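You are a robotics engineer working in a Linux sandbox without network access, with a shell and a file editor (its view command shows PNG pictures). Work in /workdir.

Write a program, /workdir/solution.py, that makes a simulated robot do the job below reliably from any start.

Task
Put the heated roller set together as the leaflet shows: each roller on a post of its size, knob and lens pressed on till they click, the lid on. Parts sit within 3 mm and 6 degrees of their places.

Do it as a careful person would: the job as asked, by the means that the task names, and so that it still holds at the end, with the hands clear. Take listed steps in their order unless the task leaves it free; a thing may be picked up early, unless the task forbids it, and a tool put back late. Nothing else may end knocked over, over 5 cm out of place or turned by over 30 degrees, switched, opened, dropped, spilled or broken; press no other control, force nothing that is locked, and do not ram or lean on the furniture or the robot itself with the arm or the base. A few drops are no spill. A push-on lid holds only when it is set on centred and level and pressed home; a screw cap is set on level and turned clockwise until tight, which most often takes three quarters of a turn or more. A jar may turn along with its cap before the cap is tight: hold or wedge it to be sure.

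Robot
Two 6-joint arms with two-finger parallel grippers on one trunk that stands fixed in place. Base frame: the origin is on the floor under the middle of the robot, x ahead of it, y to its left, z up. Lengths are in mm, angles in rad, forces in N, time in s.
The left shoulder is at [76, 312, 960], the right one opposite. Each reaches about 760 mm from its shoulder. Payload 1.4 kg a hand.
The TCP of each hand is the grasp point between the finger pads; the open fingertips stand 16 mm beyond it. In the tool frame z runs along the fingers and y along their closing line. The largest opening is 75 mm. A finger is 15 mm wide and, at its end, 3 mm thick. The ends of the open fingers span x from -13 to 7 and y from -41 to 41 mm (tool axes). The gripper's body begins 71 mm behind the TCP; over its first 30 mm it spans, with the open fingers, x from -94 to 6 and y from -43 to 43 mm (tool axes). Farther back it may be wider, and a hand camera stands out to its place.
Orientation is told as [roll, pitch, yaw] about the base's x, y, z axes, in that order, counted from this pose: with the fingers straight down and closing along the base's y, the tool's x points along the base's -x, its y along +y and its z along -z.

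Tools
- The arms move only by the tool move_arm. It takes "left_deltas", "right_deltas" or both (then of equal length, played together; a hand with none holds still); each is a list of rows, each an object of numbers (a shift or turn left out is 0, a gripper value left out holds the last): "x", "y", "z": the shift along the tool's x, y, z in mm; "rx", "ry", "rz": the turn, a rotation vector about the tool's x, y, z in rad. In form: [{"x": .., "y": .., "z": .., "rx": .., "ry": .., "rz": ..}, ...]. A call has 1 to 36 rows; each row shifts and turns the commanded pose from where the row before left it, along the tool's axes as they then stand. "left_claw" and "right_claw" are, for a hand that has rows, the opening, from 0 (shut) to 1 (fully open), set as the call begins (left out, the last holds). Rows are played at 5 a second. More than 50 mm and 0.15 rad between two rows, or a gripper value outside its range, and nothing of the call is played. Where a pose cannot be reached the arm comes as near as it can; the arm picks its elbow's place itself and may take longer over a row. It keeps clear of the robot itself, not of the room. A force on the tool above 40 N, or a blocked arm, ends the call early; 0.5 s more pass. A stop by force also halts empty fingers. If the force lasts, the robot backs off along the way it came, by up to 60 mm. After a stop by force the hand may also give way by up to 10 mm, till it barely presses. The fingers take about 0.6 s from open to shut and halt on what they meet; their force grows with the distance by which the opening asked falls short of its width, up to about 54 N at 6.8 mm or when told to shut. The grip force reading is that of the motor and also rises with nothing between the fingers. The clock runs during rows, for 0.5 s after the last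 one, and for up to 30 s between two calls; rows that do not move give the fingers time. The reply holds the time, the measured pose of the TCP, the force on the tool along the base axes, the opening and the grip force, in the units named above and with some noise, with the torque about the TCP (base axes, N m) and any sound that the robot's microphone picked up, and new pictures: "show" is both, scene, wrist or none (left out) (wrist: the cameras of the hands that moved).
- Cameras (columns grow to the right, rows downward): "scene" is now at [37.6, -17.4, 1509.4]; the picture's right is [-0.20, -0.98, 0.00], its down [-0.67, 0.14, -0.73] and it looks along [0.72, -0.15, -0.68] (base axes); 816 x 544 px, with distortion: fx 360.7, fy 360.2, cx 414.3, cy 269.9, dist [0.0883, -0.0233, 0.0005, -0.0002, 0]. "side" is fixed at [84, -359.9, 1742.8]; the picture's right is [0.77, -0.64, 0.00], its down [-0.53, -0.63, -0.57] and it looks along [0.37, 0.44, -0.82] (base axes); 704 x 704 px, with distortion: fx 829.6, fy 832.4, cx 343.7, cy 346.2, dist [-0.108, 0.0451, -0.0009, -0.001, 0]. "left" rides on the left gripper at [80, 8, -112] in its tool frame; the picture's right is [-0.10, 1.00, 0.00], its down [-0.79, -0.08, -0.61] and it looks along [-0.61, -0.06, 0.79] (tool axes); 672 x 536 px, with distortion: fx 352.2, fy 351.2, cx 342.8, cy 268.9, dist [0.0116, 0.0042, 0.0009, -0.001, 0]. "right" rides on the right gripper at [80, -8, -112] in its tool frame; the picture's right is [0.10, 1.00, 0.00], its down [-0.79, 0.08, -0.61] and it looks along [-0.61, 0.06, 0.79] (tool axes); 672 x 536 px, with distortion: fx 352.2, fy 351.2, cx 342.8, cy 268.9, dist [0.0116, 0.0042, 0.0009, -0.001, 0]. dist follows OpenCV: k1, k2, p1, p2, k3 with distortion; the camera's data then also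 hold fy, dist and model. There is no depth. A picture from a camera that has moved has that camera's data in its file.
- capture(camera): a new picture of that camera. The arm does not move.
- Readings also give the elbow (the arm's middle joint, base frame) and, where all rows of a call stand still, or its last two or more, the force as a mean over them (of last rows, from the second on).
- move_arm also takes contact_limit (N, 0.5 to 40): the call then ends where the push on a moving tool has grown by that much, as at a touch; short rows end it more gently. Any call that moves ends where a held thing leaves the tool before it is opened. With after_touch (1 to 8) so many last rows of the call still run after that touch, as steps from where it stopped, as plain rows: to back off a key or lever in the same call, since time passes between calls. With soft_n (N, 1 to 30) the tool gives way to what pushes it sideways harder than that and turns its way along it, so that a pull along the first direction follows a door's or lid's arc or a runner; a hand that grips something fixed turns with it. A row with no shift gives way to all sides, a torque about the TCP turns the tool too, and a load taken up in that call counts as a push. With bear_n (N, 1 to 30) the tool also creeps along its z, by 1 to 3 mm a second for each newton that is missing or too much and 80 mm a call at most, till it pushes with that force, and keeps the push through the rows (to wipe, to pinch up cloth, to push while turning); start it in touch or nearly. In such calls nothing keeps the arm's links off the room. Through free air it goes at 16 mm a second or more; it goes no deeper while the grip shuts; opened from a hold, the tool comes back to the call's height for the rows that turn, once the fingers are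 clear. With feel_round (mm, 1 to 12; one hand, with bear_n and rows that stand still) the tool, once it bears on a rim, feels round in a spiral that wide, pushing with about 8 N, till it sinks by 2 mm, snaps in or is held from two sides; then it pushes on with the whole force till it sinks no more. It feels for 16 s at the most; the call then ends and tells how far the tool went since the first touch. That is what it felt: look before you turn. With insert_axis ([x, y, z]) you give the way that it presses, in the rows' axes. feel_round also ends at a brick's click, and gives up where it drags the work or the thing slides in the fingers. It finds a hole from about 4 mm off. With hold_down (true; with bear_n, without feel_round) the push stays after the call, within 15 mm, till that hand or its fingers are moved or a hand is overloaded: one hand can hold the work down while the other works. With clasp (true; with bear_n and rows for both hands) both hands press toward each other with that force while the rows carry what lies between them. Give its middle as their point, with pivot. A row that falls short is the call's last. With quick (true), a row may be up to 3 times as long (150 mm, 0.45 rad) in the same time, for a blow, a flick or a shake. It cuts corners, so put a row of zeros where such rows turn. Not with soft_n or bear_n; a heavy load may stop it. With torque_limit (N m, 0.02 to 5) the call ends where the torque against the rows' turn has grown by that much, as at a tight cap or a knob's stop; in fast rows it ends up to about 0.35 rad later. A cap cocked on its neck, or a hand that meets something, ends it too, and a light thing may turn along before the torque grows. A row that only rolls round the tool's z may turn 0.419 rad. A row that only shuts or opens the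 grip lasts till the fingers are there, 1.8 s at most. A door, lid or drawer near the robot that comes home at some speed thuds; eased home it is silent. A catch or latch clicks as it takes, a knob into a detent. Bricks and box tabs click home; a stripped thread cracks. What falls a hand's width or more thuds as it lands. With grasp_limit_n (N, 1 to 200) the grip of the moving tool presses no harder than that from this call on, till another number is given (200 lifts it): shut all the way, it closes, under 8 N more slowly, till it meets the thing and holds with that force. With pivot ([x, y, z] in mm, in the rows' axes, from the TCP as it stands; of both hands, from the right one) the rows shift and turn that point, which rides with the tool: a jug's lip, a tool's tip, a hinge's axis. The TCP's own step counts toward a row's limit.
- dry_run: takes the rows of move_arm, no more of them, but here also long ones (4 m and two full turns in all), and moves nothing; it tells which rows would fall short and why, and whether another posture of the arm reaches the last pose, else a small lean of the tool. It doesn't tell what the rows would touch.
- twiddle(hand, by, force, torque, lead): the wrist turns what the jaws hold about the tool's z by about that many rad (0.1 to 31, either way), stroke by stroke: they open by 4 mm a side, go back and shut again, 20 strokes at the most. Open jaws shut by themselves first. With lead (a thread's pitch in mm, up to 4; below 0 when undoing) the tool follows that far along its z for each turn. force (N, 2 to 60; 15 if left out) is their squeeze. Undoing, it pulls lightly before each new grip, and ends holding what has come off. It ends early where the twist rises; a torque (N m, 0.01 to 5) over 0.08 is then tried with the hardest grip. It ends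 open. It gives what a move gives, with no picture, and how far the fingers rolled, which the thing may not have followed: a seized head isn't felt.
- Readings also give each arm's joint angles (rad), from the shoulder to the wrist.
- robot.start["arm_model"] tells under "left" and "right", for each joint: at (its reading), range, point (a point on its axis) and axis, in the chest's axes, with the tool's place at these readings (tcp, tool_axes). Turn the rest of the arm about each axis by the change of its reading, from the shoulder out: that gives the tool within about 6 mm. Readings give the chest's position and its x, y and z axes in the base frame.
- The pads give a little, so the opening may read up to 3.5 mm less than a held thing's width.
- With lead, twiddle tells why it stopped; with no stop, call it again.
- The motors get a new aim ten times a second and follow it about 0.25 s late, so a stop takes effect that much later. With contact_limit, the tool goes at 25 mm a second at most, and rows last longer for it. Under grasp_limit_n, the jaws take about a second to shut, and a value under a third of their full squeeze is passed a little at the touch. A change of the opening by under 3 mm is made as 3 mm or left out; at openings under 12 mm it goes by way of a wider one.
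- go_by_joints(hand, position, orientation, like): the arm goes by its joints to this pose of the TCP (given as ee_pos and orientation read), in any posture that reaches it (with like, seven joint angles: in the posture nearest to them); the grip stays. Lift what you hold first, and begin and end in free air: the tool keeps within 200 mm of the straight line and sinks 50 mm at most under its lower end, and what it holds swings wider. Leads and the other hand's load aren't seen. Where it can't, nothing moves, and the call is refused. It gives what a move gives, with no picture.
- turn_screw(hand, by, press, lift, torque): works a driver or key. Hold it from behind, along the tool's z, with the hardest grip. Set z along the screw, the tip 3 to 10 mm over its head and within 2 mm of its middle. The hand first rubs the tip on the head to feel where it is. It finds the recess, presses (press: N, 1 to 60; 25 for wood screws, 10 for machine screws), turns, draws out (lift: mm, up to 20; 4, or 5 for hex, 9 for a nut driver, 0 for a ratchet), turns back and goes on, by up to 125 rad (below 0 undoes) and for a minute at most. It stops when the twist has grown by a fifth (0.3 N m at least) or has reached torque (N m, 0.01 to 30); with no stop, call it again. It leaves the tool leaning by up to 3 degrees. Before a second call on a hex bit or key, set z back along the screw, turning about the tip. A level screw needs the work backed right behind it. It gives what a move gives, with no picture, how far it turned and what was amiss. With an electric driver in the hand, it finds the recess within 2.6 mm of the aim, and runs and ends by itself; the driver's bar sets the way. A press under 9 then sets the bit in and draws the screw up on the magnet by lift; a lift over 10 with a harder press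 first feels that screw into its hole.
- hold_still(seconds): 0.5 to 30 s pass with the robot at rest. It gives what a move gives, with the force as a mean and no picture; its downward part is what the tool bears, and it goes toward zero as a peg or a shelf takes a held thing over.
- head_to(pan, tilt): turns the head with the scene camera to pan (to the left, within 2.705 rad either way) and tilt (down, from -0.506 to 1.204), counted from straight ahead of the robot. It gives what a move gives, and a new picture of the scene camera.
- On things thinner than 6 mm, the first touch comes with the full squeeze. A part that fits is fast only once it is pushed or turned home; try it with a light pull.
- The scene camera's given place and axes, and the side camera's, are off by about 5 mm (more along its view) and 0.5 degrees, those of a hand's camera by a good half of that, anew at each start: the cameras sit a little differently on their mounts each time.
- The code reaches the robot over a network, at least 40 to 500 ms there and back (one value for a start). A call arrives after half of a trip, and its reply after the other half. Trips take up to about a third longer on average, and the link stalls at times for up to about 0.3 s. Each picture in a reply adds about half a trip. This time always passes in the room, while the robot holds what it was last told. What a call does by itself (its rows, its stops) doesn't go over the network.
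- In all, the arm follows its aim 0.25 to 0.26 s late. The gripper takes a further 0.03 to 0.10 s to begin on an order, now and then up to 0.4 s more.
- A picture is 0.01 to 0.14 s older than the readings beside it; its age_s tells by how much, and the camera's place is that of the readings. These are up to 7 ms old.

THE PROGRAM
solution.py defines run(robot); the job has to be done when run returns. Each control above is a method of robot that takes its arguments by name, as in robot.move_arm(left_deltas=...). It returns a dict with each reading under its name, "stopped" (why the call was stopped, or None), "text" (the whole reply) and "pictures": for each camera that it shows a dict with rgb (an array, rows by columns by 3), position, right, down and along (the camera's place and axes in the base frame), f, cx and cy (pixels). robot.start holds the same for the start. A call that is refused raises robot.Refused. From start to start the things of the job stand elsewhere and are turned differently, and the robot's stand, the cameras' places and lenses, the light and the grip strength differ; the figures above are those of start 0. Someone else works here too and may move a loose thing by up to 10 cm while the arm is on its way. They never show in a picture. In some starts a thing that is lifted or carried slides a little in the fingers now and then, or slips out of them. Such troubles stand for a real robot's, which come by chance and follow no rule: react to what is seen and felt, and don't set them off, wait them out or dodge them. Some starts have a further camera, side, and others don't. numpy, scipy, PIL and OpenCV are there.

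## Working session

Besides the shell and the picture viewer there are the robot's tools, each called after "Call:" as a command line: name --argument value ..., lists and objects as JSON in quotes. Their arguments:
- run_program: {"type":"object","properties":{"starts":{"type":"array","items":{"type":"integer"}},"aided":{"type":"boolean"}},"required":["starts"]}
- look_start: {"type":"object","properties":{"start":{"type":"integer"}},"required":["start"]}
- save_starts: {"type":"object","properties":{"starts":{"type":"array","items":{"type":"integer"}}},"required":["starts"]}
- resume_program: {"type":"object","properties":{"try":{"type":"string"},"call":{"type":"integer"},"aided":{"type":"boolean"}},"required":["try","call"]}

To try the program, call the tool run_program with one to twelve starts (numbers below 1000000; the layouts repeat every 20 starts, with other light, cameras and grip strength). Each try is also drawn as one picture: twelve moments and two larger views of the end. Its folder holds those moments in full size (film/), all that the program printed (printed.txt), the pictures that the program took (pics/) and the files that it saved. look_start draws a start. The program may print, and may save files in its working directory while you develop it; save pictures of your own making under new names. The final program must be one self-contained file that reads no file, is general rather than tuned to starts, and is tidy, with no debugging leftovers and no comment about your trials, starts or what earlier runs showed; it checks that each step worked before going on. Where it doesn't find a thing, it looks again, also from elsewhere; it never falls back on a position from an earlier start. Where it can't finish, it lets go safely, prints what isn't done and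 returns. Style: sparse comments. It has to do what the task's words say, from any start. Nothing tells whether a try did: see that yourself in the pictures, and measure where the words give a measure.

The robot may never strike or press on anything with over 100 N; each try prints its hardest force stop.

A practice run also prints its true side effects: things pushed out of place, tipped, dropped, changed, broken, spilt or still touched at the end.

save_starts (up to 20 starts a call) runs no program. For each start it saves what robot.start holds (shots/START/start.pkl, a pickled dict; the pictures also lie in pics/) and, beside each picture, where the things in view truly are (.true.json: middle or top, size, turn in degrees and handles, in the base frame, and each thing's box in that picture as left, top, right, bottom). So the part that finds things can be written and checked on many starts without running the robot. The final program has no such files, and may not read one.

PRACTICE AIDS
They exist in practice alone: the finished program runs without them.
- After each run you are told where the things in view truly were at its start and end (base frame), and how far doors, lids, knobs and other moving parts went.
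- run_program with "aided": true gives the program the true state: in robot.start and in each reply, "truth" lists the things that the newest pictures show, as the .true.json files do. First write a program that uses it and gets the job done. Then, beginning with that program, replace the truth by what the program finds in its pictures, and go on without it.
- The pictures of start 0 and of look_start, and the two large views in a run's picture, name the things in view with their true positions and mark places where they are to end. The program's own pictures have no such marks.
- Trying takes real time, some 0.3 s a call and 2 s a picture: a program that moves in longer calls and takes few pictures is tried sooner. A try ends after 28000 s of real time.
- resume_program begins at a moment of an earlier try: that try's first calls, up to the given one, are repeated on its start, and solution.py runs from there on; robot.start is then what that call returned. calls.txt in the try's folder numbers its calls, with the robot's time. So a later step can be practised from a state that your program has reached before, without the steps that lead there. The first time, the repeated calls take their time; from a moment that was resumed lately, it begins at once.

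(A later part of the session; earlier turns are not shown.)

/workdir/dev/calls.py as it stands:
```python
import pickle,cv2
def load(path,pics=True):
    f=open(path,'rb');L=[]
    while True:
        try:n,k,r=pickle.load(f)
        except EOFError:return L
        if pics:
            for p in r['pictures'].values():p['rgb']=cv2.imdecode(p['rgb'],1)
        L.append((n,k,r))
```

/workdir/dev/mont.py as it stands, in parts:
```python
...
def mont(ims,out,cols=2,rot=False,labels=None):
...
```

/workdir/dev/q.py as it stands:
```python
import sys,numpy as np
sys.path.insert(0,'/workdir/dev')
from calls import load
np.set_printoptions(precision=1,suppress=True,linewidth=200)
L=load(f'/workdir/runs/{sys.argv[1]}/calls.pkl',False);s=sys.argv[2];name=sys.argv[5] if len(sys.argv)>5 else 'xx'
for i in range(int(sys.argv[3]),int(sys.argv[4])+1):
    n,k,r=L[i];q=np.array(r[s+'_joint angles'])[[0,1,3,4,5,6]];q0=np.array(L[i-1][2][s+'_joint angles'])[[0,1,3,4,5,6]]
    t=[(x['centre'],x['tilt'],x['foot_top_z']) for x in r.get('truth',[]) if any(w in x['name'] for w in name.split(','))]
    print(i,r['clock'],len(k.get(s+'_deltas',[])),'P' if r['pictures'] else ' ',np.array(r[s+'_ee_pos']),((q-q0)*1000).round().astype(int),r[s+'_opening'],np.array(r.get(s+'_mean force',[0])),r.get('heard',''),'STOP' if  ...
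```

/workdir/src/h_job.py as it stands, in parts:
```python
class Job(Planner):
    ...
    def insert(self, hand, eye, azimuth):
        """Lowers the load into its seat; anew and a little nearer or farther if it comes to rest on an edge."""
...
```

```bash
cd /workdir; ls runs/014_start25 | tr '\n' ' '; python3 dev/q.py 014_start25 right 108 122 small; python3 dev/q.py 014_start25 left 108 122 small | tail -8; awk '/#11[0-9]/,0' runs/014_start25/log.txt | head -40 | cut -c1-220
```

```text
calls.pkl calls.txt film film.png log.txt o006.jpg o009.jpg o011.jpg o014.jpg o016.jpg o018.jpg o020.jpg o028.jpg o030.jpg o032.jpg o036.jpg o038.jpg o040.jpg o048.jpg o050.jpg o052.jpg o055.jpg o057.jpg o059.jpg o061.jpg o069.jpg o071.jpg o073.jpg o076.jpg o078.jpg o080.jpg o088.jpg o090.jpg o092.jpg o095.jpg o097.jpg o099.jpg o101.jpg o109.jpg o111.jpg o113.jpg o116.jpg o120.jpg o123.jpg o126.jpg o129.jpg o131.jpg o134.jpg o137.jpg o140.jpg o143.jpg o146.jpg o149.jpg o152.jpg o154.jpg o157.jpg o160.jpg o163.jpg o165.jpg o168.jpg o171.jpg o174.jpg o177.jpg o180.jpg o183.jpg o186.jpg o189.jpg o191.jpg o193.jpg o195.jpg o198.jpg o201.jpg o204.jpg o207.jpg o210.jpg o213.jpg o216.jpg o219.jpg o221.jpg o223.jpg o225.jpg o228.jpg o231.jpg o234.jpg o237.jpg o240.jpg o243.jpg o246.jpg o249.jpg o251.jpg o253.jpg o255.jpg o258.jpg o261.jpg o264.jpg o267.jpg o270.jpg o273.jpg o276.jpg o279.jpg o281.jpg o283.jpg o285.jpg o288.jpg o291.jpg o294.jpg o297.jpg o300.jpg o303.jpg o306.jpg pics printed.txt solution.py states.pkl 108 234.2 0   [ 283.6 -360.2 1007.8] [0 0 0 0 0 0] 75.0 [-0.2  0.1  0.1]   [([685.0, 134.0, 815.0], 0, [784.0, 847.0]), ([503.0, -103.0, 779.0], 0, [748.0, 811.0])]
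109 235.0 0 P [ 283.6 -360.2 1007.8] [0 0 0 0 0 0] 75.0 [-0.4  0.6 -0.2]   [([685.0, 134.0, 815.0], 0, [784.0, 847.0]), ([503.0, -103.0, 779.0], 0, [748.0, 811.0])]
110 242.8 0   [ 283.6 -360.2 1007.8] [0 0 0 0 0 0] 75.0 [-0.3  0.1  0.2]   [([685.0, 134.0, 815.0], 0, [784.0, 847.0]), ([503.0, -103.0, 779.0], 0, [748.0, 811.0])]
111 243.7 0 P [ 283.6 -360.2 1007.8] [0 0 0 0 0 0] 75.0 [-0.1  0.1  0.1]   [([685.0, 134.0, 815.0], 0, [784.0, 847.0]), ([503.0, -103.0, 779.0], 0, [748.0, 811.0])]
112 245.9 0   [ 283.6 -360.1 1007.8] [0 0 0 0 0 0] 75.0 [ 0.1  0.1 -0.1]   [([685.0, 134.0, 815.0], 0, [784.0, 847.0]), ([503.0, -103.0, 779.0], 0, [748.0, 811.0])]
113 246.8 0 P [ 283.6 -360.2 1007.8] [0 0 0 0 0 0] 75.0 [0.1 0.  0.1]   [([685.0, 134.0, 815.0], 0, [784.0, 847.0]), ([503.0, -103.0, 779.0], 0, [748.0, 811.0])]
114 249.5 0   [ 283.6 -360.1 1007.8] [0 0 0 0 0 0] 75.0 [0.2 0.5 0.1]   [([685.0, 134.0, 815.0], 0, [784.0, 847.0]), ([503.0, -103.0, 779.0], 0, [748.0, 811.0])]
115 251.6 0   [ 283.6 -360.1 1007.8] [0 0 0 0 0 0] 75.0 [-0.4 -0.  -0.1]   [([685.0, 134.0, 815.0], 0, [784.0, 847.0]), ([503.0, -104.0, 780.0], 1, [748.0, 811.0])]
116 252.4 0 P [ 283.6 -360.1 1007.8] [0 0 0 0 0 0] 75.0 [-0.2  0.1 -0. ]   [([685.0, 134.0, 815.0], 0, [784.0, 847.0]), ([503.0, -104.0, 780.0], 1, [748.0, 811.0])]
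117 256.2 0   [ 283.5 -360.4 1007.8] [-2  0  0  0  2  0] 75.0 [0]  STOP [([685.0, 134.0, 815.0], 0, [784.0, 847.0]), ([475.0, -86.0, 761.0], 90, [745.0, 776.0])]
118 262.5 0   [ 283.5 -360.4 1007.8] [0 0 0 0 0 0] 75.0 [ 0.2 -0.1  0.2]   [([685.0, 134.0, 815.0], 0, [784.0, 847.0]), ([475.0, -86.0, 761.0], 90, [745.0, 776.0])]
119 266.6 17   [ 440.4 -115.3  880.5] [ 700  630 -261 -529   28  222] 75.0 [-2.8 -1.6 -0.7]   [([685.0, 134.0, 815.0], 0, [784.0, 847.0]), ([475.0, -86.0, 761.0], 90, [745.0, 776.0])]
120 267.5 1 P [ 441.5 -115.2  881.2] [ 0  2 -4  0  0  0] 75.0 [-3.2 -1.8 -0.3]   [([685.0, 134.0, 815.0], 0, [784.0, 847.0]), ([475.0, -86.0, 761.0], 90, [745.0, 776.0])]
121 272.9 17   [ 281.7 -360.7 1010.2] [-707 -663  281  516  -31 -223] 75.0 [ 0.3  0.2 -1.3]   [([685.0, 134.0, 815.0], 0, [784.0, 847.0]), ([475.0, -86.0, 761.0], 90, [745.0, 776.0])]
122 278.2 0   [ 281.1 -361.  1011.6] [ 0  0 -5  6 -2 -4] 75.0 [ 0.1  0.8 -1.2]   [([685.0, 134.0, 815.0], 0, [784.0, 847.0]), ([475.0, -86.0, 761.0], 90, [745.0, 776.0])]
115 251.6 6   [ 503.7 -104.7  804.6] [0 2 0 0 0 0] 22.8 [-1.6  1.2  1.9]   [([685.0, 134.0, 815.0], 0, [784.0, 847.0]), ([503.0, -104.0, 780.0], 1, [748.0, 811.0])]
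116 252.4 1 P [ 503.7 -104.7  804.5] [ 0  0  0  0 -1  0] 22.8 [-2.3  1.4  2.3]   [([685.0, 134.0, 815.0], 0, [784.0, 847.0]), ([503.0, -104.0, 780.0], 1, [748.0, 811.0])]
117 256.2 21   [515.  -83.6 908.5] [ -37 -133 -171  296   14   16] 0.0 [0]  STOP [([685.0, 134.0, 815.0], 0, [784.0, 847.0]), ([475.0, -86.0, 761.0], 90, [745.0, 776.0])]
118 262.5 25   [ 282.9  339.9 1016.6] [ -867 -1033   844   712   -23  -175] 0.0 [-0.2 -0.3 -1.6]   [([685.0, 134.0, 815.0], 0, [784.0, 847.0]), ([475.0, -86.0, 761.0], 90, [745.0, 776.0])]
119 266.6 0   [ 283.1  339.7 1017.1] [ 0  0 -1  0  0  0] 0.0 [-0.   0.  -1.3]   [([685.0, 134.0, 815.0], 0, [784.0, 847.0]), ([475.0, -86.0, 761.0], 90, [745.0, 776.0])]
120 267.5 0 P [ 283.2  339.7 1017.1] [2 0 0 0 0 0] 0.0 [-0.1  0.2 -1.2]   [([685.0, 134.0, 815.0], 0, [784.0, 847.0]), ([475.0, -86.0, 761.0], 90, [745.0, 776.0])]
121 272.9 0   [ 283.4  339.6 1017.5] [-2  0 -2  0  0  0] 0.0 [ 0.1 -0.2 -1. ]   [([685.0, 134.0, 815.0], 0, [784.0, 847.0]), ([475.0, -86.0, 761.0], 90, [745.0, 776.0])]
122 278.2 22   [445.5 -36.  872.4] [ 883 1117 -972 -244   21  166] 74.8 [-3.6  3.4 -1. ]   [([685.0, 134.0, 815.0], 0, [784.0, 847.0]), ([475.0, -86.0, 761.0], 90, [745.0, 776.0])]
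    look #111 l [ 1.2  4.3 -0.2 -1.  -0.8  0.2] [1.2 1.7 1.7] sma:92/1.0 pin:65/0.8 len:23/1.0 kno:15/1.0 lid:221/0.9
    look #113 l [ 1.2  2.5 -0.  -0.8 -0.8  0.5] [ 1.2 -0.1  1.8] sma:104/1.0 pin:68/0.8 len:16/1.0 kno:15/0.9 lid:184/0.9
    align [ 0.1 -1.7  2.1] None
    grasp miss [ 0.  -1.6  0.1]
    opening 22.8
    look #116 l [ 0.4  2.6  0.3 -0.6 -1.   0.5] [0.6 0.1 2.3] sma:100/0.9 pin:71/0.7 len:3/0.0 kno:14/0.9 lid:132/0.9
   #117 STOPPED stopped in row 8 (left hand): the held thing left the tool; the commanded pose is now the measured one
Trying again: the small roller has slipped out.
    look #120 r [-4.7  1.1 -1.6  1.2 -1.8 -1.2] [ 0.4 -0.1  0.9] med:2/1.0 sma:12/0.9 pin:68/0.8 len:12/1.0 kno:35/1.0 lid:156/0.9
    look #123 l [-0.7  5.3 -1.  -1.3 -1.  -0.4] [-0.2  1.6  1.4] pin:25/0.9 len:19/1.0 kno:31/1.0 lid:96/0.9
    look #126 r [-5.1 -1.7 -2.2  1.8 -0.9 -1.3] [-0.  -0.1  0.6] hea:16/0.6 med:2/1.0 pin:71/0.9 len:24/0.7 kno:36/1.0 lid:162/0.9
    look #129 l [-2.6  4.1 -0.8 -0.9 -1.3 -0.2] [-0.6  1.5  1.3] hea:15/0.9 sma:35/0.9 pin:35/1.0 len:14/1.0 kno:30/1.0 lid:82/1.0
    look #131 l [-1.   2.5 -2.6 -0.6 -1.5 -0. ] [ 0.3 -0.3 -0.3] hea:37/0.9 lar:24/0.9 lar:50/0.9 med:20/0.9 sma:39/0.9 pin:29/1.0 len:19/0.9 kno:22/1.0 lid:104/0.9
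    look #134 r [-4.   2.9 -3.5  0.6 -2.2 -1.1] [ 0.4  0.4 -0.7] hea:35/1.0 lar:6/0.3 lar:41/0.8 med:2/1.0 med:36/0.8 pin:45/1.0 len:13/0.9 kno:23/1.0 lid:152/1.0
    look #137 l [-1.4  3.  -3.8 -0.6 -1.7 -0.3] [-0.1  0.5 -1.4] lid:13/0.9
    look #140 r [-3.7  1.9 -2.4  0.8 -2.7 -1.2] [-0.9 -0.2 -0.4] pin:9/0.9 kno:22/1.0 lid:31/1.0
    look #143 l [ 0.8  2.6 -4.6 -0.1 -1.  -0.4] [ 0.4 -0.8 -1.9] hea:36/1.0 lar:34/0.9 lar:47/0.9 med:27/1.0 med:44/0.9 sma:33/0.8
    look #146 r [-3.4  1.2 -3.3  0.2 -2.2 -1. ] [ 0.2  0.  -1. ] pin:36/1.0 len:19/1.0 kno:18/1.0 lid:87/1.0
    look #149 l [ 0.6  3.1 -3.5 -0.8 -1.  -0.3] [ 0.1 -0.3 -0.9] hea:18/0.9 lar:35/0.8 lar:56/0.9 med:31/0.9 med:53/0.9 sma:44/1.0 pin:31/1.0 len:19/0.9 kno:22/1.0 lid:149/0.9
    look #152 r [-5.   2.9 -3.9  0.9 -1.8 -1.1] [-0.3  0.6 -1.1] hea:37/0.9 lar:26/0.9 lar:34/0.9 med:25/0.8 med:45/0.8 sma:32/0.8 kno:11/1.0 lid:197/1.0
Trying again: the small roller was not found.
    look #154 r [-5.1  1.8 -1.9  1.2 -2.1 -1.2] [ 0.  -0.5  0.8] sma:8/1.0 pin:68/0.9 len:12/1.0 kno:32/1.0 lid:131/1.0
    look #157 l [ 0.7  5.4 -0.6 -1.3 -1.1 -0.2] [0.4 1.1 2. ] pin:25/0.9 len:19/0.9 kno:30/1.0 lid:110/0.9
    look #160 r [-5.  -1.  -2.1  1.9 -1.2 -1.3] [ 0.2 -0.1  0.7] hea:16/0.6 pin:81/0.9 len:24/0.8 kno:36/1.0 lid:155/0.9
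    look #163 l [-2.1  4.4 -0.5 -0.9 -1.3 -0.3] [-0.5  0.9  1.6] hea:15/0.9 sma:35/0.9 pin:37/1.0 len:15/0.9 kno:30/1.0 lid:90/1.0
    look #165 l [-0.4  2.8 -2.6 -0.7 -1.4 -0. ] [ 0.5 -0.5 -0.2] hea:37/0.9 lar:28/0.9 lar:51/0.9 med:22/0.9 sma:41/0.8 pin:29/0.9 len:19/1.0 kno:22/1.0 lid:105/0.9
    look #168 r [-3.5  3.2 -3.3  0.6 -2.5 -1.1] [ 0.5  0.1 -0.4] hea:36/0.9 lar:7/0.3 lar:41/0.8 med:1/1.0 med:37/0.9 pin:45/1.0 len:13/0.9 kno:24/1.0 lid:153/1.0
    look #171 l [-1.5  3.3 -4.  -0.8 -1.7 -0.3] [-0.4  0.4 -1.2] 
    look #174 r [-3.1  2.5 -2.6  0.8 -2.9 -1.2] [-0.6 -0.  -0.7] pin:9/0.9 kno:22/1.0 lid:30/1.0
    look #177 l [ 0.5  2.9 -4.3  0.  -1.1 -0.4] [ 0.1 -0.8 -1.5] hea:36/1.0 lar:33/0.9 lar:47/0.9 med:27/1.0 med:45/0.9 sma:32/0.8
    look #180 r [-3.5  1.8 -3.2  0.2 -2.4 -1. ] [ 0.3  0.3 -0.8] pin:37/1.0 len:19/1.0 kno:18/1.0 lid:90/1.0
    look #183 l [ 0.7  3.5 -3.5 -0.7 -1.  -0.3] [ 0.1 -0.4 -0.8] hea:20/0.9 lar:36/0.8 lar:55/0.9 med:31/0.9 med:54/1.0 sma:43/1.0 pin:31/0.9 len:19/0.9 kno:22/1.0 lid:148/0.9
    look #186 r [-4.8  3.4 -3.7  0.9 -2.  -1.1] [-0.1  0.6 -1. ] hea:37/1.0 lar:30/0.7 lar:35/0.9 med:21/0.8 med:45/0.8 sma:37/0.8 kno:13/1.0 lid:196/1.0
    seated? [ 40.  -19.1  -0. ] [0. 0.] -0.4 (np.int64(31), np.float64(0.6129032258064516))
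    seated? [ 40.  -19.1  -0. ] [0. 0.] -0.4 (np.int64(31), np.float64(0.6129032258064516))
plan small roller left 2.9 [52.  13.7 -5.6] False
    look #189 l [-1.8  5.3 -0.4 -0.9 -1.3 -0.1] [-0.9  1.2  0.7] lar:47/0.8 lar:13/0.8 med:76/1.0 med:50/1.0 sma:51/1.0 sma:71/0.0 lid:20/0.4
Trying again: the small roller is not where it was.
    look #191 l [ 0.5  1.9 -1.3 -0.8 -0.9 -0.1] [ 0.  -2.2  0.9] hea:41/1.0 lar:51/0.7 lar:88/0.9 med:7/0.9 med:74/0.9 sma:58/0.9 kno:13/1.0 lid:172/0.9
    look #193 l [ 1.   1.2 -2.9 -0.6 -0.5 -0.3] [-2.1 -1.5  0.1] hea:31/0.9 lar:70/0.9 lar:90/0.9 med:40/0.9 med:57/0.9 sma:50/0.9 pin:28/0.9 len:13/1.0 kno:22/1.0 lid:107/0.7
```

```bash
cd /workdir; cat dev/off.py dev/calls.py dev/mont.py dev/pr.py; cat runs/014_start25/printed.txt | head -40
```

```text
import sys,os,pickle,glob,time
sys.path.insert(0,'/workdir/dev')
from mont import mont
from calls import load
for f in sorted(glob.glob('/workdir/src/[a-y]_*.py')):exec(compile(open(f).read(),f,'exec'))
np.set_printoptions(precision=1,suppress=True,linewidth=200)
class Fake:
    def __init__(s,start):s.start=start
def draw(B,v,rgb,S=2,rot=False):
    im=cv2.resize(rgb[:,:,::-1],None,fx=S,fy=S,interpolation=cv2.INTER_CUBIC)
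    sk=B.unseen(v);e=Edges(v,[t for t in B.world.things() if t not in sk],sk)
    if len(e.points):
        o,s=v.seek(e,np.full(len(e.points),2.5))
        for u,oo,ss in zip(e.pixels,o,s):cv2.circle(im,tuple(((u+.5)*S-.5).round().astype(int).tolist()),1,(0,255,0) if ss>.1 and abs(oo)<1.2 else (0,0,255),-1)
    return im
def seen(B):return ' '.join(f'{t.name[:3]}{t.name[-1:]}:{c}/{s:.1f}' for t,(c,s) in B.world.seen.items())
import pickle,cv2
def load(path,pics=True):
    f=open(path,'rb');L=[]
    while True:
        try:n,k,r=pickle.load(f)
        except EOFError:return L
        if pics:
            for p in r['pictures'].values():p['rgb']=cv2.imdecode(p['rgb'],1)
        L.append((n,k,r))
import sys,cv2,numpy as np
def mont(ims,out,cols=2,rot=False,labels=None):
    h=max(i.shape[0] for i in ims);w=max(i.shape[1] for i in ims)
    rows=(len(ims)+cols-1)//cols
    M=np.zeros((rows*h,cols*w,3),np.uint8)
    for k,i in enumerate(ims):
        if rot:i=i[::-1,::-1]
        i=np.ascontiguousarray(i)
        if labels: cv2.putText(i,str(labels[k]),(3,14),0,.5,(0,0,255),1)
        M[k//cols*h:k//cols*h+i.shape[0],k%cols*w:k%cols*w+i.shape[1]]=i
    cv2.imwrite(out,M,[1,93])
if __name__=='__main__':
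    out=sys.argv[1];cols=int(sys.argv[2]);fs=sys.argv[3:]
    mont([cv2.imread(f) for f in fs],out,cols,True,[f.split('/')[-1] for f in fs])
import sys,re,glob,numpy as np
sys.path.insert(0,'/workdir/dev')
from calls import load
for d in sys.argv[1:]:
    txt=open(d+'/log.txt').read();L=None
    for blk in re.split(r'(?=^plan )',txt,flags=re.M):
        if blk.startswith('plan lens'):who='lens'
        if blk.startswith('plan knob'):who='knob'
        if blk.startswith('plan press'):
            ps=re.findall(r'press (\d+) \[(.*?)\] (\w+) \[(.*?)\]',blk);L=L or load(d+'/calls.pkl',False)
            ns=[int(x) for x in re.findall(r'look #(\d+)',blk)];gap=[(a,b) for a,b in zip(ns,ns[1:]) if b-a>6]
            tl=''
            if gap:
                a,b=gap[0] if len(gap)==1 else [g for g in gap if any(L[i][2].get('left_mean force',[0,0,0])[2]>10 for i in range(*g))][0]
                tl=''.join(str(min(9,t['tilt'])) for i in range(a,b) for t in L[i][2].get('truth',[]) if who in t['name'])
            print(d[5:],who,blk.split()[3][:2],'tilt',tl,' | '.join(f"{p[0]}{'*' if p[2]=='True' else ''} f{float(p[1].split()[0]):.0f},{float(p[1].split()[1]):.0f} ({','.join(p[3].split()[:2])})" for p in ps[:3]),[p[0] for p in ps if p[2]=='True'] or 'FAIL')
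Trying again: the small roller has slipped out.
Trying again: the small roller was not found.
Trying again: the small roller is not where it was.
Trying again: the small roller is not where it was.
Trying again: the small roller was not found.
Trying again: the small roller was not found.
Stopped: the small roller was not found.
Not done: small roller, pin cup, lens, knob, lid.
calls 307 clock 825.7 real 1492 cpu 159
```

```bash
cd /workdir; python3 - <<'E'
import sys,cv2
sys.path.insert(0,'dev')
from mont import mont
ims=[cv2.resize(cv2.imread(f'runs/014_start25/o{n:03d}.jpg')[::-1,::-1],None,fx=.75,fy=.75,interpolation=cv2.INTER_AREA) for n in (120,123,129,134)]
mont(ims,'v/a.jpg',2,False,[120,123,129,134])
E
```

```text
(no output)
```

View /workdir/v/a.jpg

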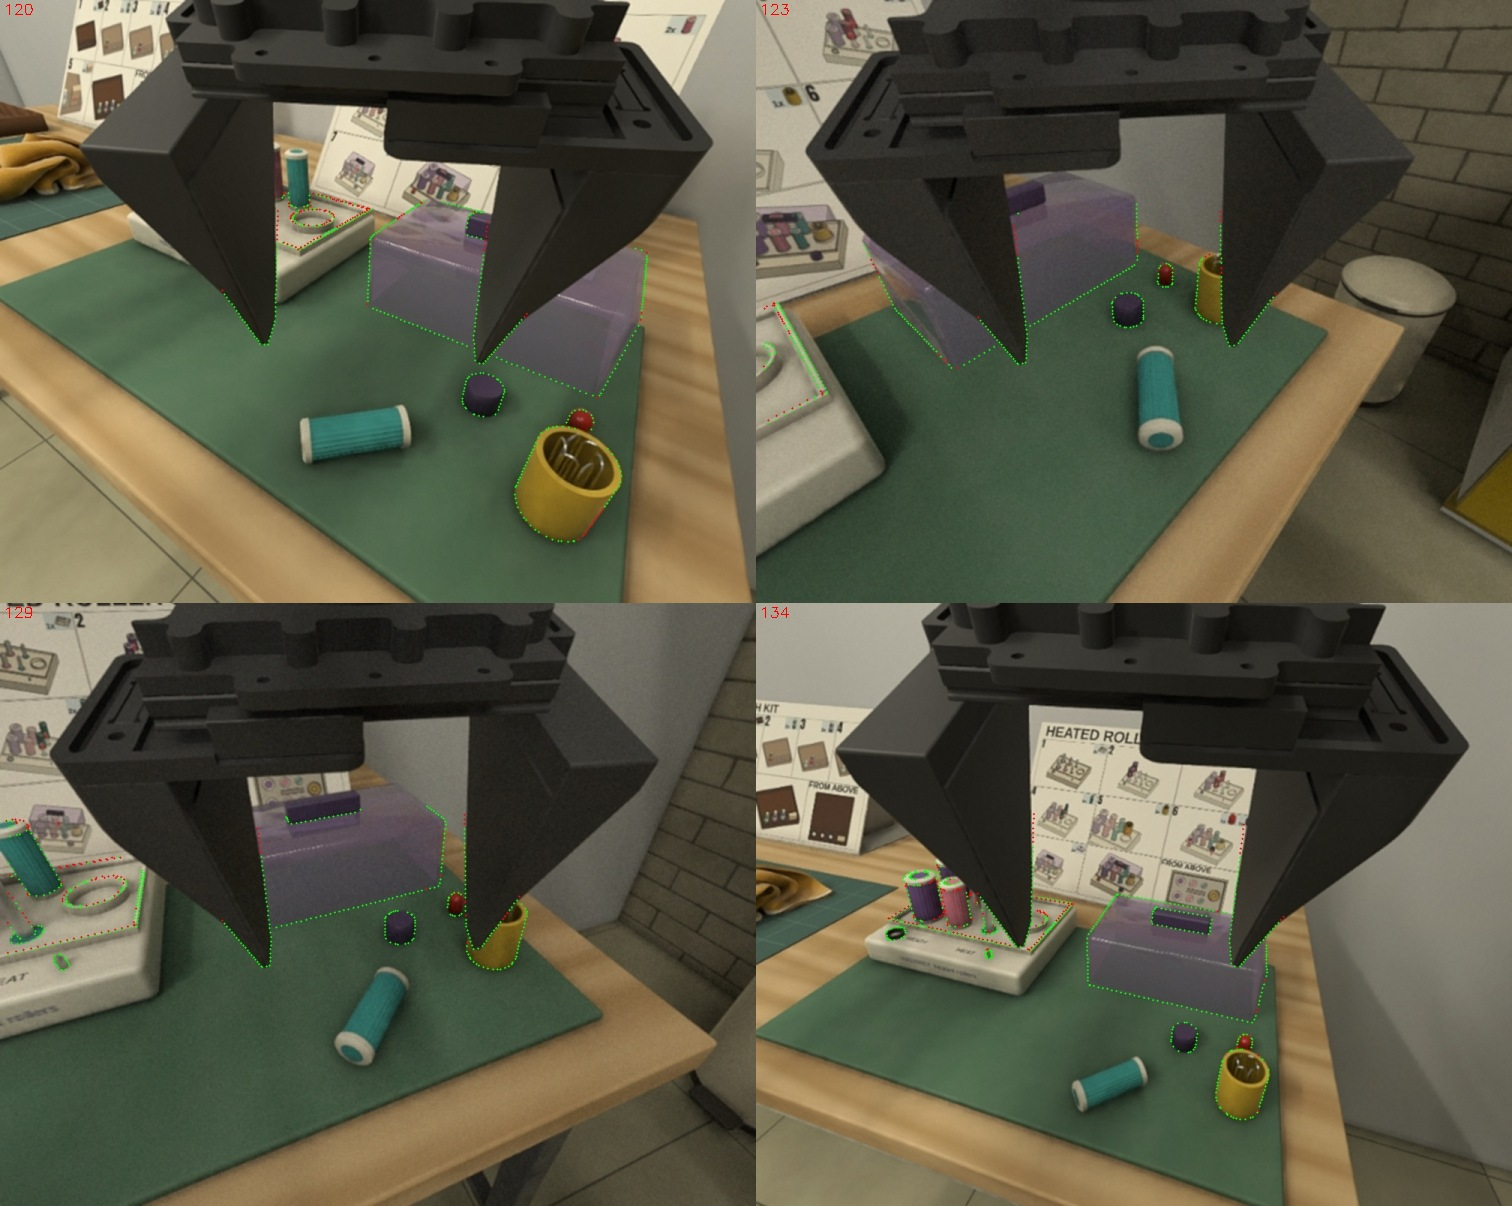

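```bash
cd /workdir; awk '/^plan lid/,0' runs/014_start23/log.txt | cut -c1-200 | head -70; grep -n STOPPED runs/014_start2*/log.txt runs/014_start3*/log.txt | cut -c1-200
```

```text
plan lid right 5.5 [ 48.   -0.3 -16.9] (array([543.8, -79.2, 746.7]), -17)
    look #314 r [ 4.  -5.7  4.1  0.7 -0.4 -0.5] [ 0.2 -0.4  1.2] lid:291/0.8
    look #316 r [ 3.  -6.1  4.4  0.5 -0.  -0.6] [-0.6 -0.7  1.5] lid:263/0.7
    align [ 1.5 -3.6  2.1] -0.1
    look #318 r [ 2.4 -6.7  4.8  0.4  0.  -0.7] [-1.1 -1.1  1.8] lid:260/0.7
    align [ 2.  -1.4  3.5] 0.1
    grasp miss [1.6 0.5 1.9]
    opening 69.5
    look #322 r [ 2.7 -6.9  4.1  0.5  0.1 -0.7] [-1.  -1.4  1.2] lid:246/0.8
    look #324 r [ 0.6 -5.8  4.4  0.8 -0.4 -0.8] [-0.8 -0.9  0.8] sma:3/0.7 pin:17/0.2 lid:247/0.9 | err [ 0.6 -2.3  1.7] tilt 2/1.9
    down [-0.3 -0.2 -0.4] [ 0.2 -0.3] [-1.4  0.4  4.1]
    look #330 r [ 3.1 -2.7  4.7  1.4 -1.3 -0.5] [1.2 1.8 1.3] pin:16/0.2 lid:296/0.7
plan lid left 1.2 [ 44.  -17.9  -0.5] False
    look #333 l [-1.1 -5.2 -3.  -1.5 -4.8  3.8] [0.5 2.4 0.3] pin:6/0.5 lid:302/0.6
    look #335 l [-0.6 -8.5 -3.6 -1.5 -4.2  4. ] [ 1.  -0.8 -0.1] pin:15/0.1 lid:265/0.7
    align [ 0.1 -0.4 -2.2] 0.2
    grasp miss [-1.8  0.5 -2.1]
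    opening 69.5
    look #339 l [-0.6 -8.4 -4.3 -1.5 -4.5  4.1] [ 0.9 -0.7 -0.7] pin:15/0.6 lid:227/0.8
    look #342 r [ 5.3 -4.8  1.8  0.7  0.8  0.3] [-0.2  0.1  0.1] hea:18/0.8 lar:21/1.0 med:18/0.9 sma:26/1.0 pin:15/0.7 len:11/0.8 kno:20/1.0 lid:174/0.7 | err [ 1.   0.8 -0.6] tilt 3/3.2
    look #349 r [ 5.5 -4.8  1.9  0.6  0.9  0.3] [-0.1  0.1  0.1] hea:18/0.8 lar:18/1.0 med:14/1.0 sma:14/1.0 pin:11/0.6 len:11/0.8 kno:20/0.9 lid:164/0.6 | err [-0.5  0.6 -0.7] tilt 4/4.7
    align [-12.7   3.5  -4. ] 0.1
Trying again: the left arm was held up.
    look #356 l [-3.6 -4.3  0.1 -2.6 -2.6  3.8] [-0.1  0.2  0.1] lid:226/0.5 | err [-2.   1.6 -1.3] tilt 5/7.8
    down [-1.4 -0.9 -2.1] [ 0.6 -0.3] [-7.9  5.5 12.1]
    look #362 l [-2.7 -4.8  1.3 -2.8 -2.3  4. ] [0.8 0.3 1.3] lid:255/0.9
    look #364 l [-4.1 -3.9  0.1 -2.9 -3.   3.9] [-0.  -1.1 -0. ] hea:17/0.9 lar:15/0.8 lar:57/0.9 med:43/0.9 med:61/0.9 sma:46/0.9 sma:57/0.9 pin:22/0.9 len:12/0.8 kno:19/0.9 lid:113/0.9
plan lid left 1.2 [ 52.  -39.8  -0.5] False
    look #366 l [-3.2 -4.7 -0.8 -2.2 -2.6  3.9] [ 0.   0.8 -0.6] lid:258/0.9
    look #368 l [-2.2 -5.  -0.6 -2.2 -2.5  3.8] [ 1.2  0.4 -0.1] lid:264/0.8
    align [ 2.1 -2.5  4.8] -0.1
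    look #373 l [-3.2 -4.5 -1.2 -2.2 -2.6  3.9] [ 0.2  0.8 -0.6] lid:266/0.8
    align [ 0.  -0.  -0.4] 0.1
    grasp miss [ 0.5 -0.1 -2. ]
    opening 69.5
    look #376 l [-3.1 -4.5 -2.1 -2.2 -2.6  3.9] [ 0.2  0.8 -1.3] lid:250/0.8
    look #379 r [ 5.2 -4.   1.9  0.8  0.9  0.4] [-0.2  0.7  0.1] hea:18/0.8 lar:19/0.9 med:15/0.9 sma:17/1.0 pin:12/0.7 len:11/0.7 kno:20/0.8 lid:164/0.7 | err [-0.2  0.6  0.3] tilt 2/2.1
    look #382 r [ 5.2 -4.   1.9  0.8  0.9  0.4] [-0.3  0.7  0. ] hea:18/0.8 lar:21/0.9 med:17/1.0 sma:21/1.0 pin:10/0.8 len:11/0.9 kno:20/0.9 lid:167/0.7 | err [0.  1.1 0.1] tilt 1/0.9
    align [-1.2  0.8 -3.3] 0.8
    look #384 r [ 5.2 -3.9  1.9  0.8  0.9  0.4] [-0.3  0.7  0. ] hea:18/0.8 lar:21/0.9 med:17/0.9 sma:24/0.9 pin:12/0.7 len:11/0.9 kno:20/0.9 lid:167/0.7 | err [0.1 1.  0.1] tilt 0/0.2
    align [ 0.2  0.1 -2.4] 0.3
    dipped [ 0.9 -0.2 -9.3]
    look #388 r [ 5.3 -3.9  1.9  0.8  0.8  0.4] [-0.3  0.7  0.1] hea:18/0.8 len:11/0.8 kno:19/0.9 lid:156/0.8 | err [ 0.4  0.5 -0.9] tilt 1/0.6
    align [-0.4  0.1  1.7] 0.0
    dipped [ 0.9 -0.4 -7.3]
    down [-1.3  0.3 -0.4] [ 0.1 -0.1] [-0.6 -1.2  2.9]
    look #392 r [ 5.2 -3.8  1.9  0.8  0.8  0.4] [-0.3  0.8  0.1] hea:18/0.7 len:11/0.8 kno:20/0.9 lid:68/0.8 | err [ 1.1  1.1 -0.6] tilt 0/0.0
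    corners 0.009521994813106172
    seated? [ 0.1  1.  -0.1] [0. 0.] -0.4 (np.int64(68), np.float64(0.8235294117647058))
    look #396 r [ 5.2 -3.8  1.9  0.8  0.8  0.4] [-0.2  0.8  0.1] hea:18/0.8 len:11/0.8 kno:20/0.9 lid:141/0.9
    seated? [ 1.3  1.6 -0.8] [-0.1 -0.1] -0.2 (np.int64(141), np.float64(0.900709219858156))
    seated? [ 1.3  1.6 -0.8] [-0.1 -0.1] -0.2 (np.int64(141), np.float64(0.900709219858156))
The roller set is put together.
calls 398 clock 885.4 real 1823 cpu 190
runs/014_start23/log.txt:162:   #228 STOPPED stopped in row 5 (left hand): the arm was blocked (hand on something outside); the commanded pose is now the measured one
runs/014_start23/log.txt:190:   #260 STOPPED stopped in row 4 (right hand): the force on the tool passed its limit at 40 N (the readings are from after the stop); the commanded pose is now the me
runs/014_start24/log.txt:168:   #212 STOPPED stopped in row 4 (left hand): the arm was blocked (hand on something outside); the commanded pose is now the measured one
runs/014_start24/log.txt:186:   #234 STOPPED stopped in row 4 (left hand): the arm was blocked (hand on something outside); the commanded pose is now the measured one
runs/014_start25/log.txt:96:   #117 STOPPED stopped in row 8 (left hand): the held thing left the tool; the commanded pose is now the measured one
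runs/014_start27/log.txt:167:   #222 STOPPED stopped in row 5 (left hand): the arm was blocked (hand on something outside); the commanded pose is now the measured one
runs/014_start29/log.txt:162:   #222 STOPPED stopped in row 5 (left hand): the arm was blocked (hand on something outside); the commanded pose is now the measured one
runs/014_start30/log.txt:160:   #207 STOPPED stopped in row 4 (left hand): the arm was blocked (hand on something outside); the commanded pose is now the measured one
```

```bash
cd /workdir; awk '/^plan lid/,0' runs/014_start21/log.txt | cut -c1-220 | sed -n 12,40p; python3 dev/q.py 014_start21 right 286 296 lid | cut -c1-200;  python3 dev/q.py 014_start21 left 286 296 lid | cut -c1-200
```

```text
    look #281 l [-5.5 17.6  4.2 -2.8 -1.4  0.6] [0.7 0.9 1.7] lid:310/0.8
    look #283 l [-5.  18.6  5.  -2.8 -1.7  0.6] [1.4 1.9 2.7] lid:269/0.9
    align [ 2.9  0.1 -1.4] -0.1
    look #285 l [-5.  18.8  5.2 -2.9 -1.7  0.6] [1.6 2.1 3. ] lid:268/0.9
    align [ 0.8 -0.4 -2.9] 0.1
    grasp miss [ 1.4 -1.2  2.7]
    opening 69.1
    look #288 l [-6.6 18.7  4.5 -2.8 -1.8  0.5] [-0.   2.1  2.2] lid:250/0.8
     took turn_camera 132 282
    look #291 r [-32.1   9.  -10.7  -0.1  -9.3  -3.6] [-9.3 -1.6 -5.4] hea:18/0.8 lar:14/1.0 med:17/0.9 sma:22/1.0 pin:14/0.4 len:9/0.6 kno:19/0.9 lid:185/0.6 | err [ 2.2  0.5 -1.4] tilt 2/2.3
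    look #294 r [-32.1   8.8 -10.7  -0.1  -9.3  -3.6] [-9.2 -1.8 -5.5] hea:18/0.0 lar:15/0.0 med:21/0.0 sma:22/0.0 pin:10/0.0 len:9/0.0 kno:19/0.0 lid:178/0.1 | err [ 2.2  2.1 -1.4] tilt 1/1.9
Trying again: the heater is not where it was.
    look #297 l [-0.9 18.5 -0.3 -2.5 -1.4  0.3] [-0.3 -0.1  0.3] lid:252/0.8 | err [0.2 0.3 0.8] tilt 1/0.5
    down [-2.7 -0.8  0.1] [0.4 0.2] [-0.2 -0.2  2.9]
    look #303 l [ 0.7 18.1  0.3 -2.7 -1.4  0.5] [ 1.4 -0.9  1.1] lid:290/0.9
    look #305 l [-2.4 14.6 -0.8 -1.4 -1.9 -0.5] [-0.4 -1.9 -0.5] hea:17/0.9 lar:19/0.6 lar:67/1.0 med:41/1.0 med:61/0.9 sma:48/1.0 sma:58/0.9 pin:23/0.7 len:10/0.9 kno:21/0.9 lid:116/1.0
plan lid left 1.5 [ 56.  -38.    1.7] False
    look #307 l [ 0.3 19.4 -1.  -2.6 -1.4  0.7] [0.1 0.6 0. ] lid:246/0.9
    look #309 l [-0.5 21.  -0.9 -2.9 -1.5  0.8] [-0.1  2.3  0.4] lid:272/0.9
    align [3.4 1.3 1.9] -0.6
    look #311 l [-0.9 21.1 -1.  -3.1 -1.5  0.8] [-0.3  2.4  0.4] lid:271/0.9
    align [ 0.2 -0.8  0.4] -0.3
    grasp miss [1.3 0.6 0.7]
    opening 69.4
    look #314 l [-0.6 20.6 -1.1 -3.  -1.4  0.7] [-0.2  1.9  0.2] lid:248/0.9
    look #317 r [-27.3  12.1  -7.4   0.2  -8.1  -3.6] [-3.2  1.1 -2.5] hea:18/0.7 lar:16/0.9 med:22/0.7 sma:24/1.0 pin:11/0.5 len:9/0.6 kno:19/0.9 lid:156/0.7 | err [ 0.9  0.1 -0.9] tilt 2/2.4
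     took turn_camera 132 281
    look #321 r [-19.2  13.8  -0.7  -0.1  -5.5  -3.6] [5.1 2.2 2.3] hea:18/0.7 lar:16/0.9 med:24/0.8 sma:26/1.0 pin:12/0.5 len:9/0.8 kno:18/0.9 lid:151/0.7 | err [ 0.8  0.8 -0. ] tilt 1/0.9
    align [ 1.2  0.2 -0.5] 0.0
286 632.5 0   [ 279.2 -383.3  992.5] [ 0  0 -2  0  0  0] 75.0 [-1.3  0.4 -1.2]   [([505.0, -100.0, 793.0], 0, [748.0, 838.0])]
287 634.5 0   [ 279.3 -383.4  992.6] [0 2 0 0 0 0] 75.0 [-1.3  0.7 -0.8]   [([505.0, -100.0, 793.0], 0, [748.0, 838.0])]
288 635.3 0 P [ 279.3 -383.4  992.6] [-2  0  0  0  0  0] 75.0 [-1.1  0.8 -0.8]   [([505.0, -100.0, 793.0], 0, [748.0, 838.0])]
289 641.3 0   [ 279.6 -383.4  992.9] [ 0  0 -2  0  0  0] 75.0 [-1.   0.5 -0.9]   [([644.0, 162.0, 907.0], 2, [860.0, 954.0])]
290 646.7 23   [498.7  -2.2 990.5] [  833   965 -1305   -33  -220    68] 75.0 [-1.2 -0.9 -0.3]   [([644.0, 162.0, 907.0], 2, [860.0, 954.0])]
291 647.5 1 P [499.5  -1.6 991. ] [ 0  0  0 -5  0  0] 75.0 [4.5 2.3 1.8]   [([644.0, 162.0, 907.0], 2, [860.0, 954.0])]
292 650.3 0   [498.6  -1.9 988.4] [ 0 -2  8  0  0  0] 75.0 [4.1 2.4 1.1]   [([648.0, 161.0, 894.0], 1, [848.0, 940.0])]
293 651.8 0   [498.5  -1.8 988.4] [ 1  0  2  0 -1  0] 75.0 [3.8 2.3 1.2]   [([651.0, 159.0, 900.0], 1, [854.0, 946.0])]
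294 652.6 1 P [498.4  -1.8 988.5] [0 0 0 0 0 0] 75.0 [4.  2.  1.4]   [([651.0, 159.0, 900.0], 1, [854.0, 946.0])]
295 660.6 22   [ 254.5 -365.9  998.9] [ -849 -1019  1321   120   159     7] 75.0 [ 1.9 -0.4  1.2]   [([651.0, 159.0, 900.0], 1, [854.0, 946.0])]
296 665.5 0   [ 254.1 -366.   998.8] [ 0  0  2  2  0 -2] 75.0 [1.8 0.3 1.3]   [([500.0, -58.0, 805.0], 1, [759.0, 851.0])]
286 632.5 5   [ 499.3 -100.2  843.3] [  2  22  19 -45   7   3] 75.0 [0.5 0.  1.2]   [([505.0, -100.0, 793.0], 0, [748.0, 838.0])]
287 634.5 6   [499.5 -99.9 843.1] [ 0  0  0 -2  2  2] 69.1 [0.4 0.6 2.7]   [([505.0, -100.0, 793.0], 0, [748.0, 838.0])]
288 635.3 1 P [499.5 -99.9 843.1] [0 0 0 0 0 0] 69.1 [0.1 1.  3.7]   [([505.0, -100.0, 793.0], 0, [748.0, 838.0])]
289 641.3 23   [641.6 163.4 954.9] [-534  -64 -347  414 -129 -138] 69.1 [-5.8  1.6 -2.7]   [([644.0, 162.0, 907.0], 2, [860.0, 954.0])]
290 646.7 0   [641.9 163.2 954.9] [ 0  0 -2  2 -2  2] 69.1 [-4.   1.2 -2. ]   [([644.0, 162.0, 907.0], 2, [860.0, 954.0])]
291 647.5 0 P [641.9 163.2 954.9] [0 0 0 0 0 0] 69.1 [-4.2  1.  -2.2]   [([644.0, 162.0, 907.0], 2, [860.0, 954.0])]
292 650.3 4   [644.3 160.  943.6] [  4  -4  63 -79  -2  -9] 69.1 [ 4.7 -1.4 -0.3]   [([648.0, 161.0, 894.0], 1, [848.0, 940.0])]
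293 651.8 4   [648.6 161.8 947.8] [ -6  32 -79  58  -5  -3] 69.1 [-5.5  1.4 -2.2]   [([651.0, 159.0, 900.0], 1, [854.0, 946.0])]
294 652.6 0 P [648.6 161.9 947.8] [0 2 0 0 0 0] 69.1 [-5.7  1.2 -2.6]   [([651.0, 159.0, 900.0], 1, [854.0, 946.0])]
295 660.6 0   [649.1 162.  948. ] [ 0  0 -3  0  0  0] 69.1 [-5.1  0.8 -2.2]   [([651.0, 159.0, 900.0], 1, [854.0, 946.0])]
296 665.5 20   [497.  -54.5 855.4] [ 410 -128  621 -527 -194 -189] 69.1 [ 0.2 -0.2 -0.1]   [([500.0, -58.0, 805.0], 1, [759.0, 851.0])]
```

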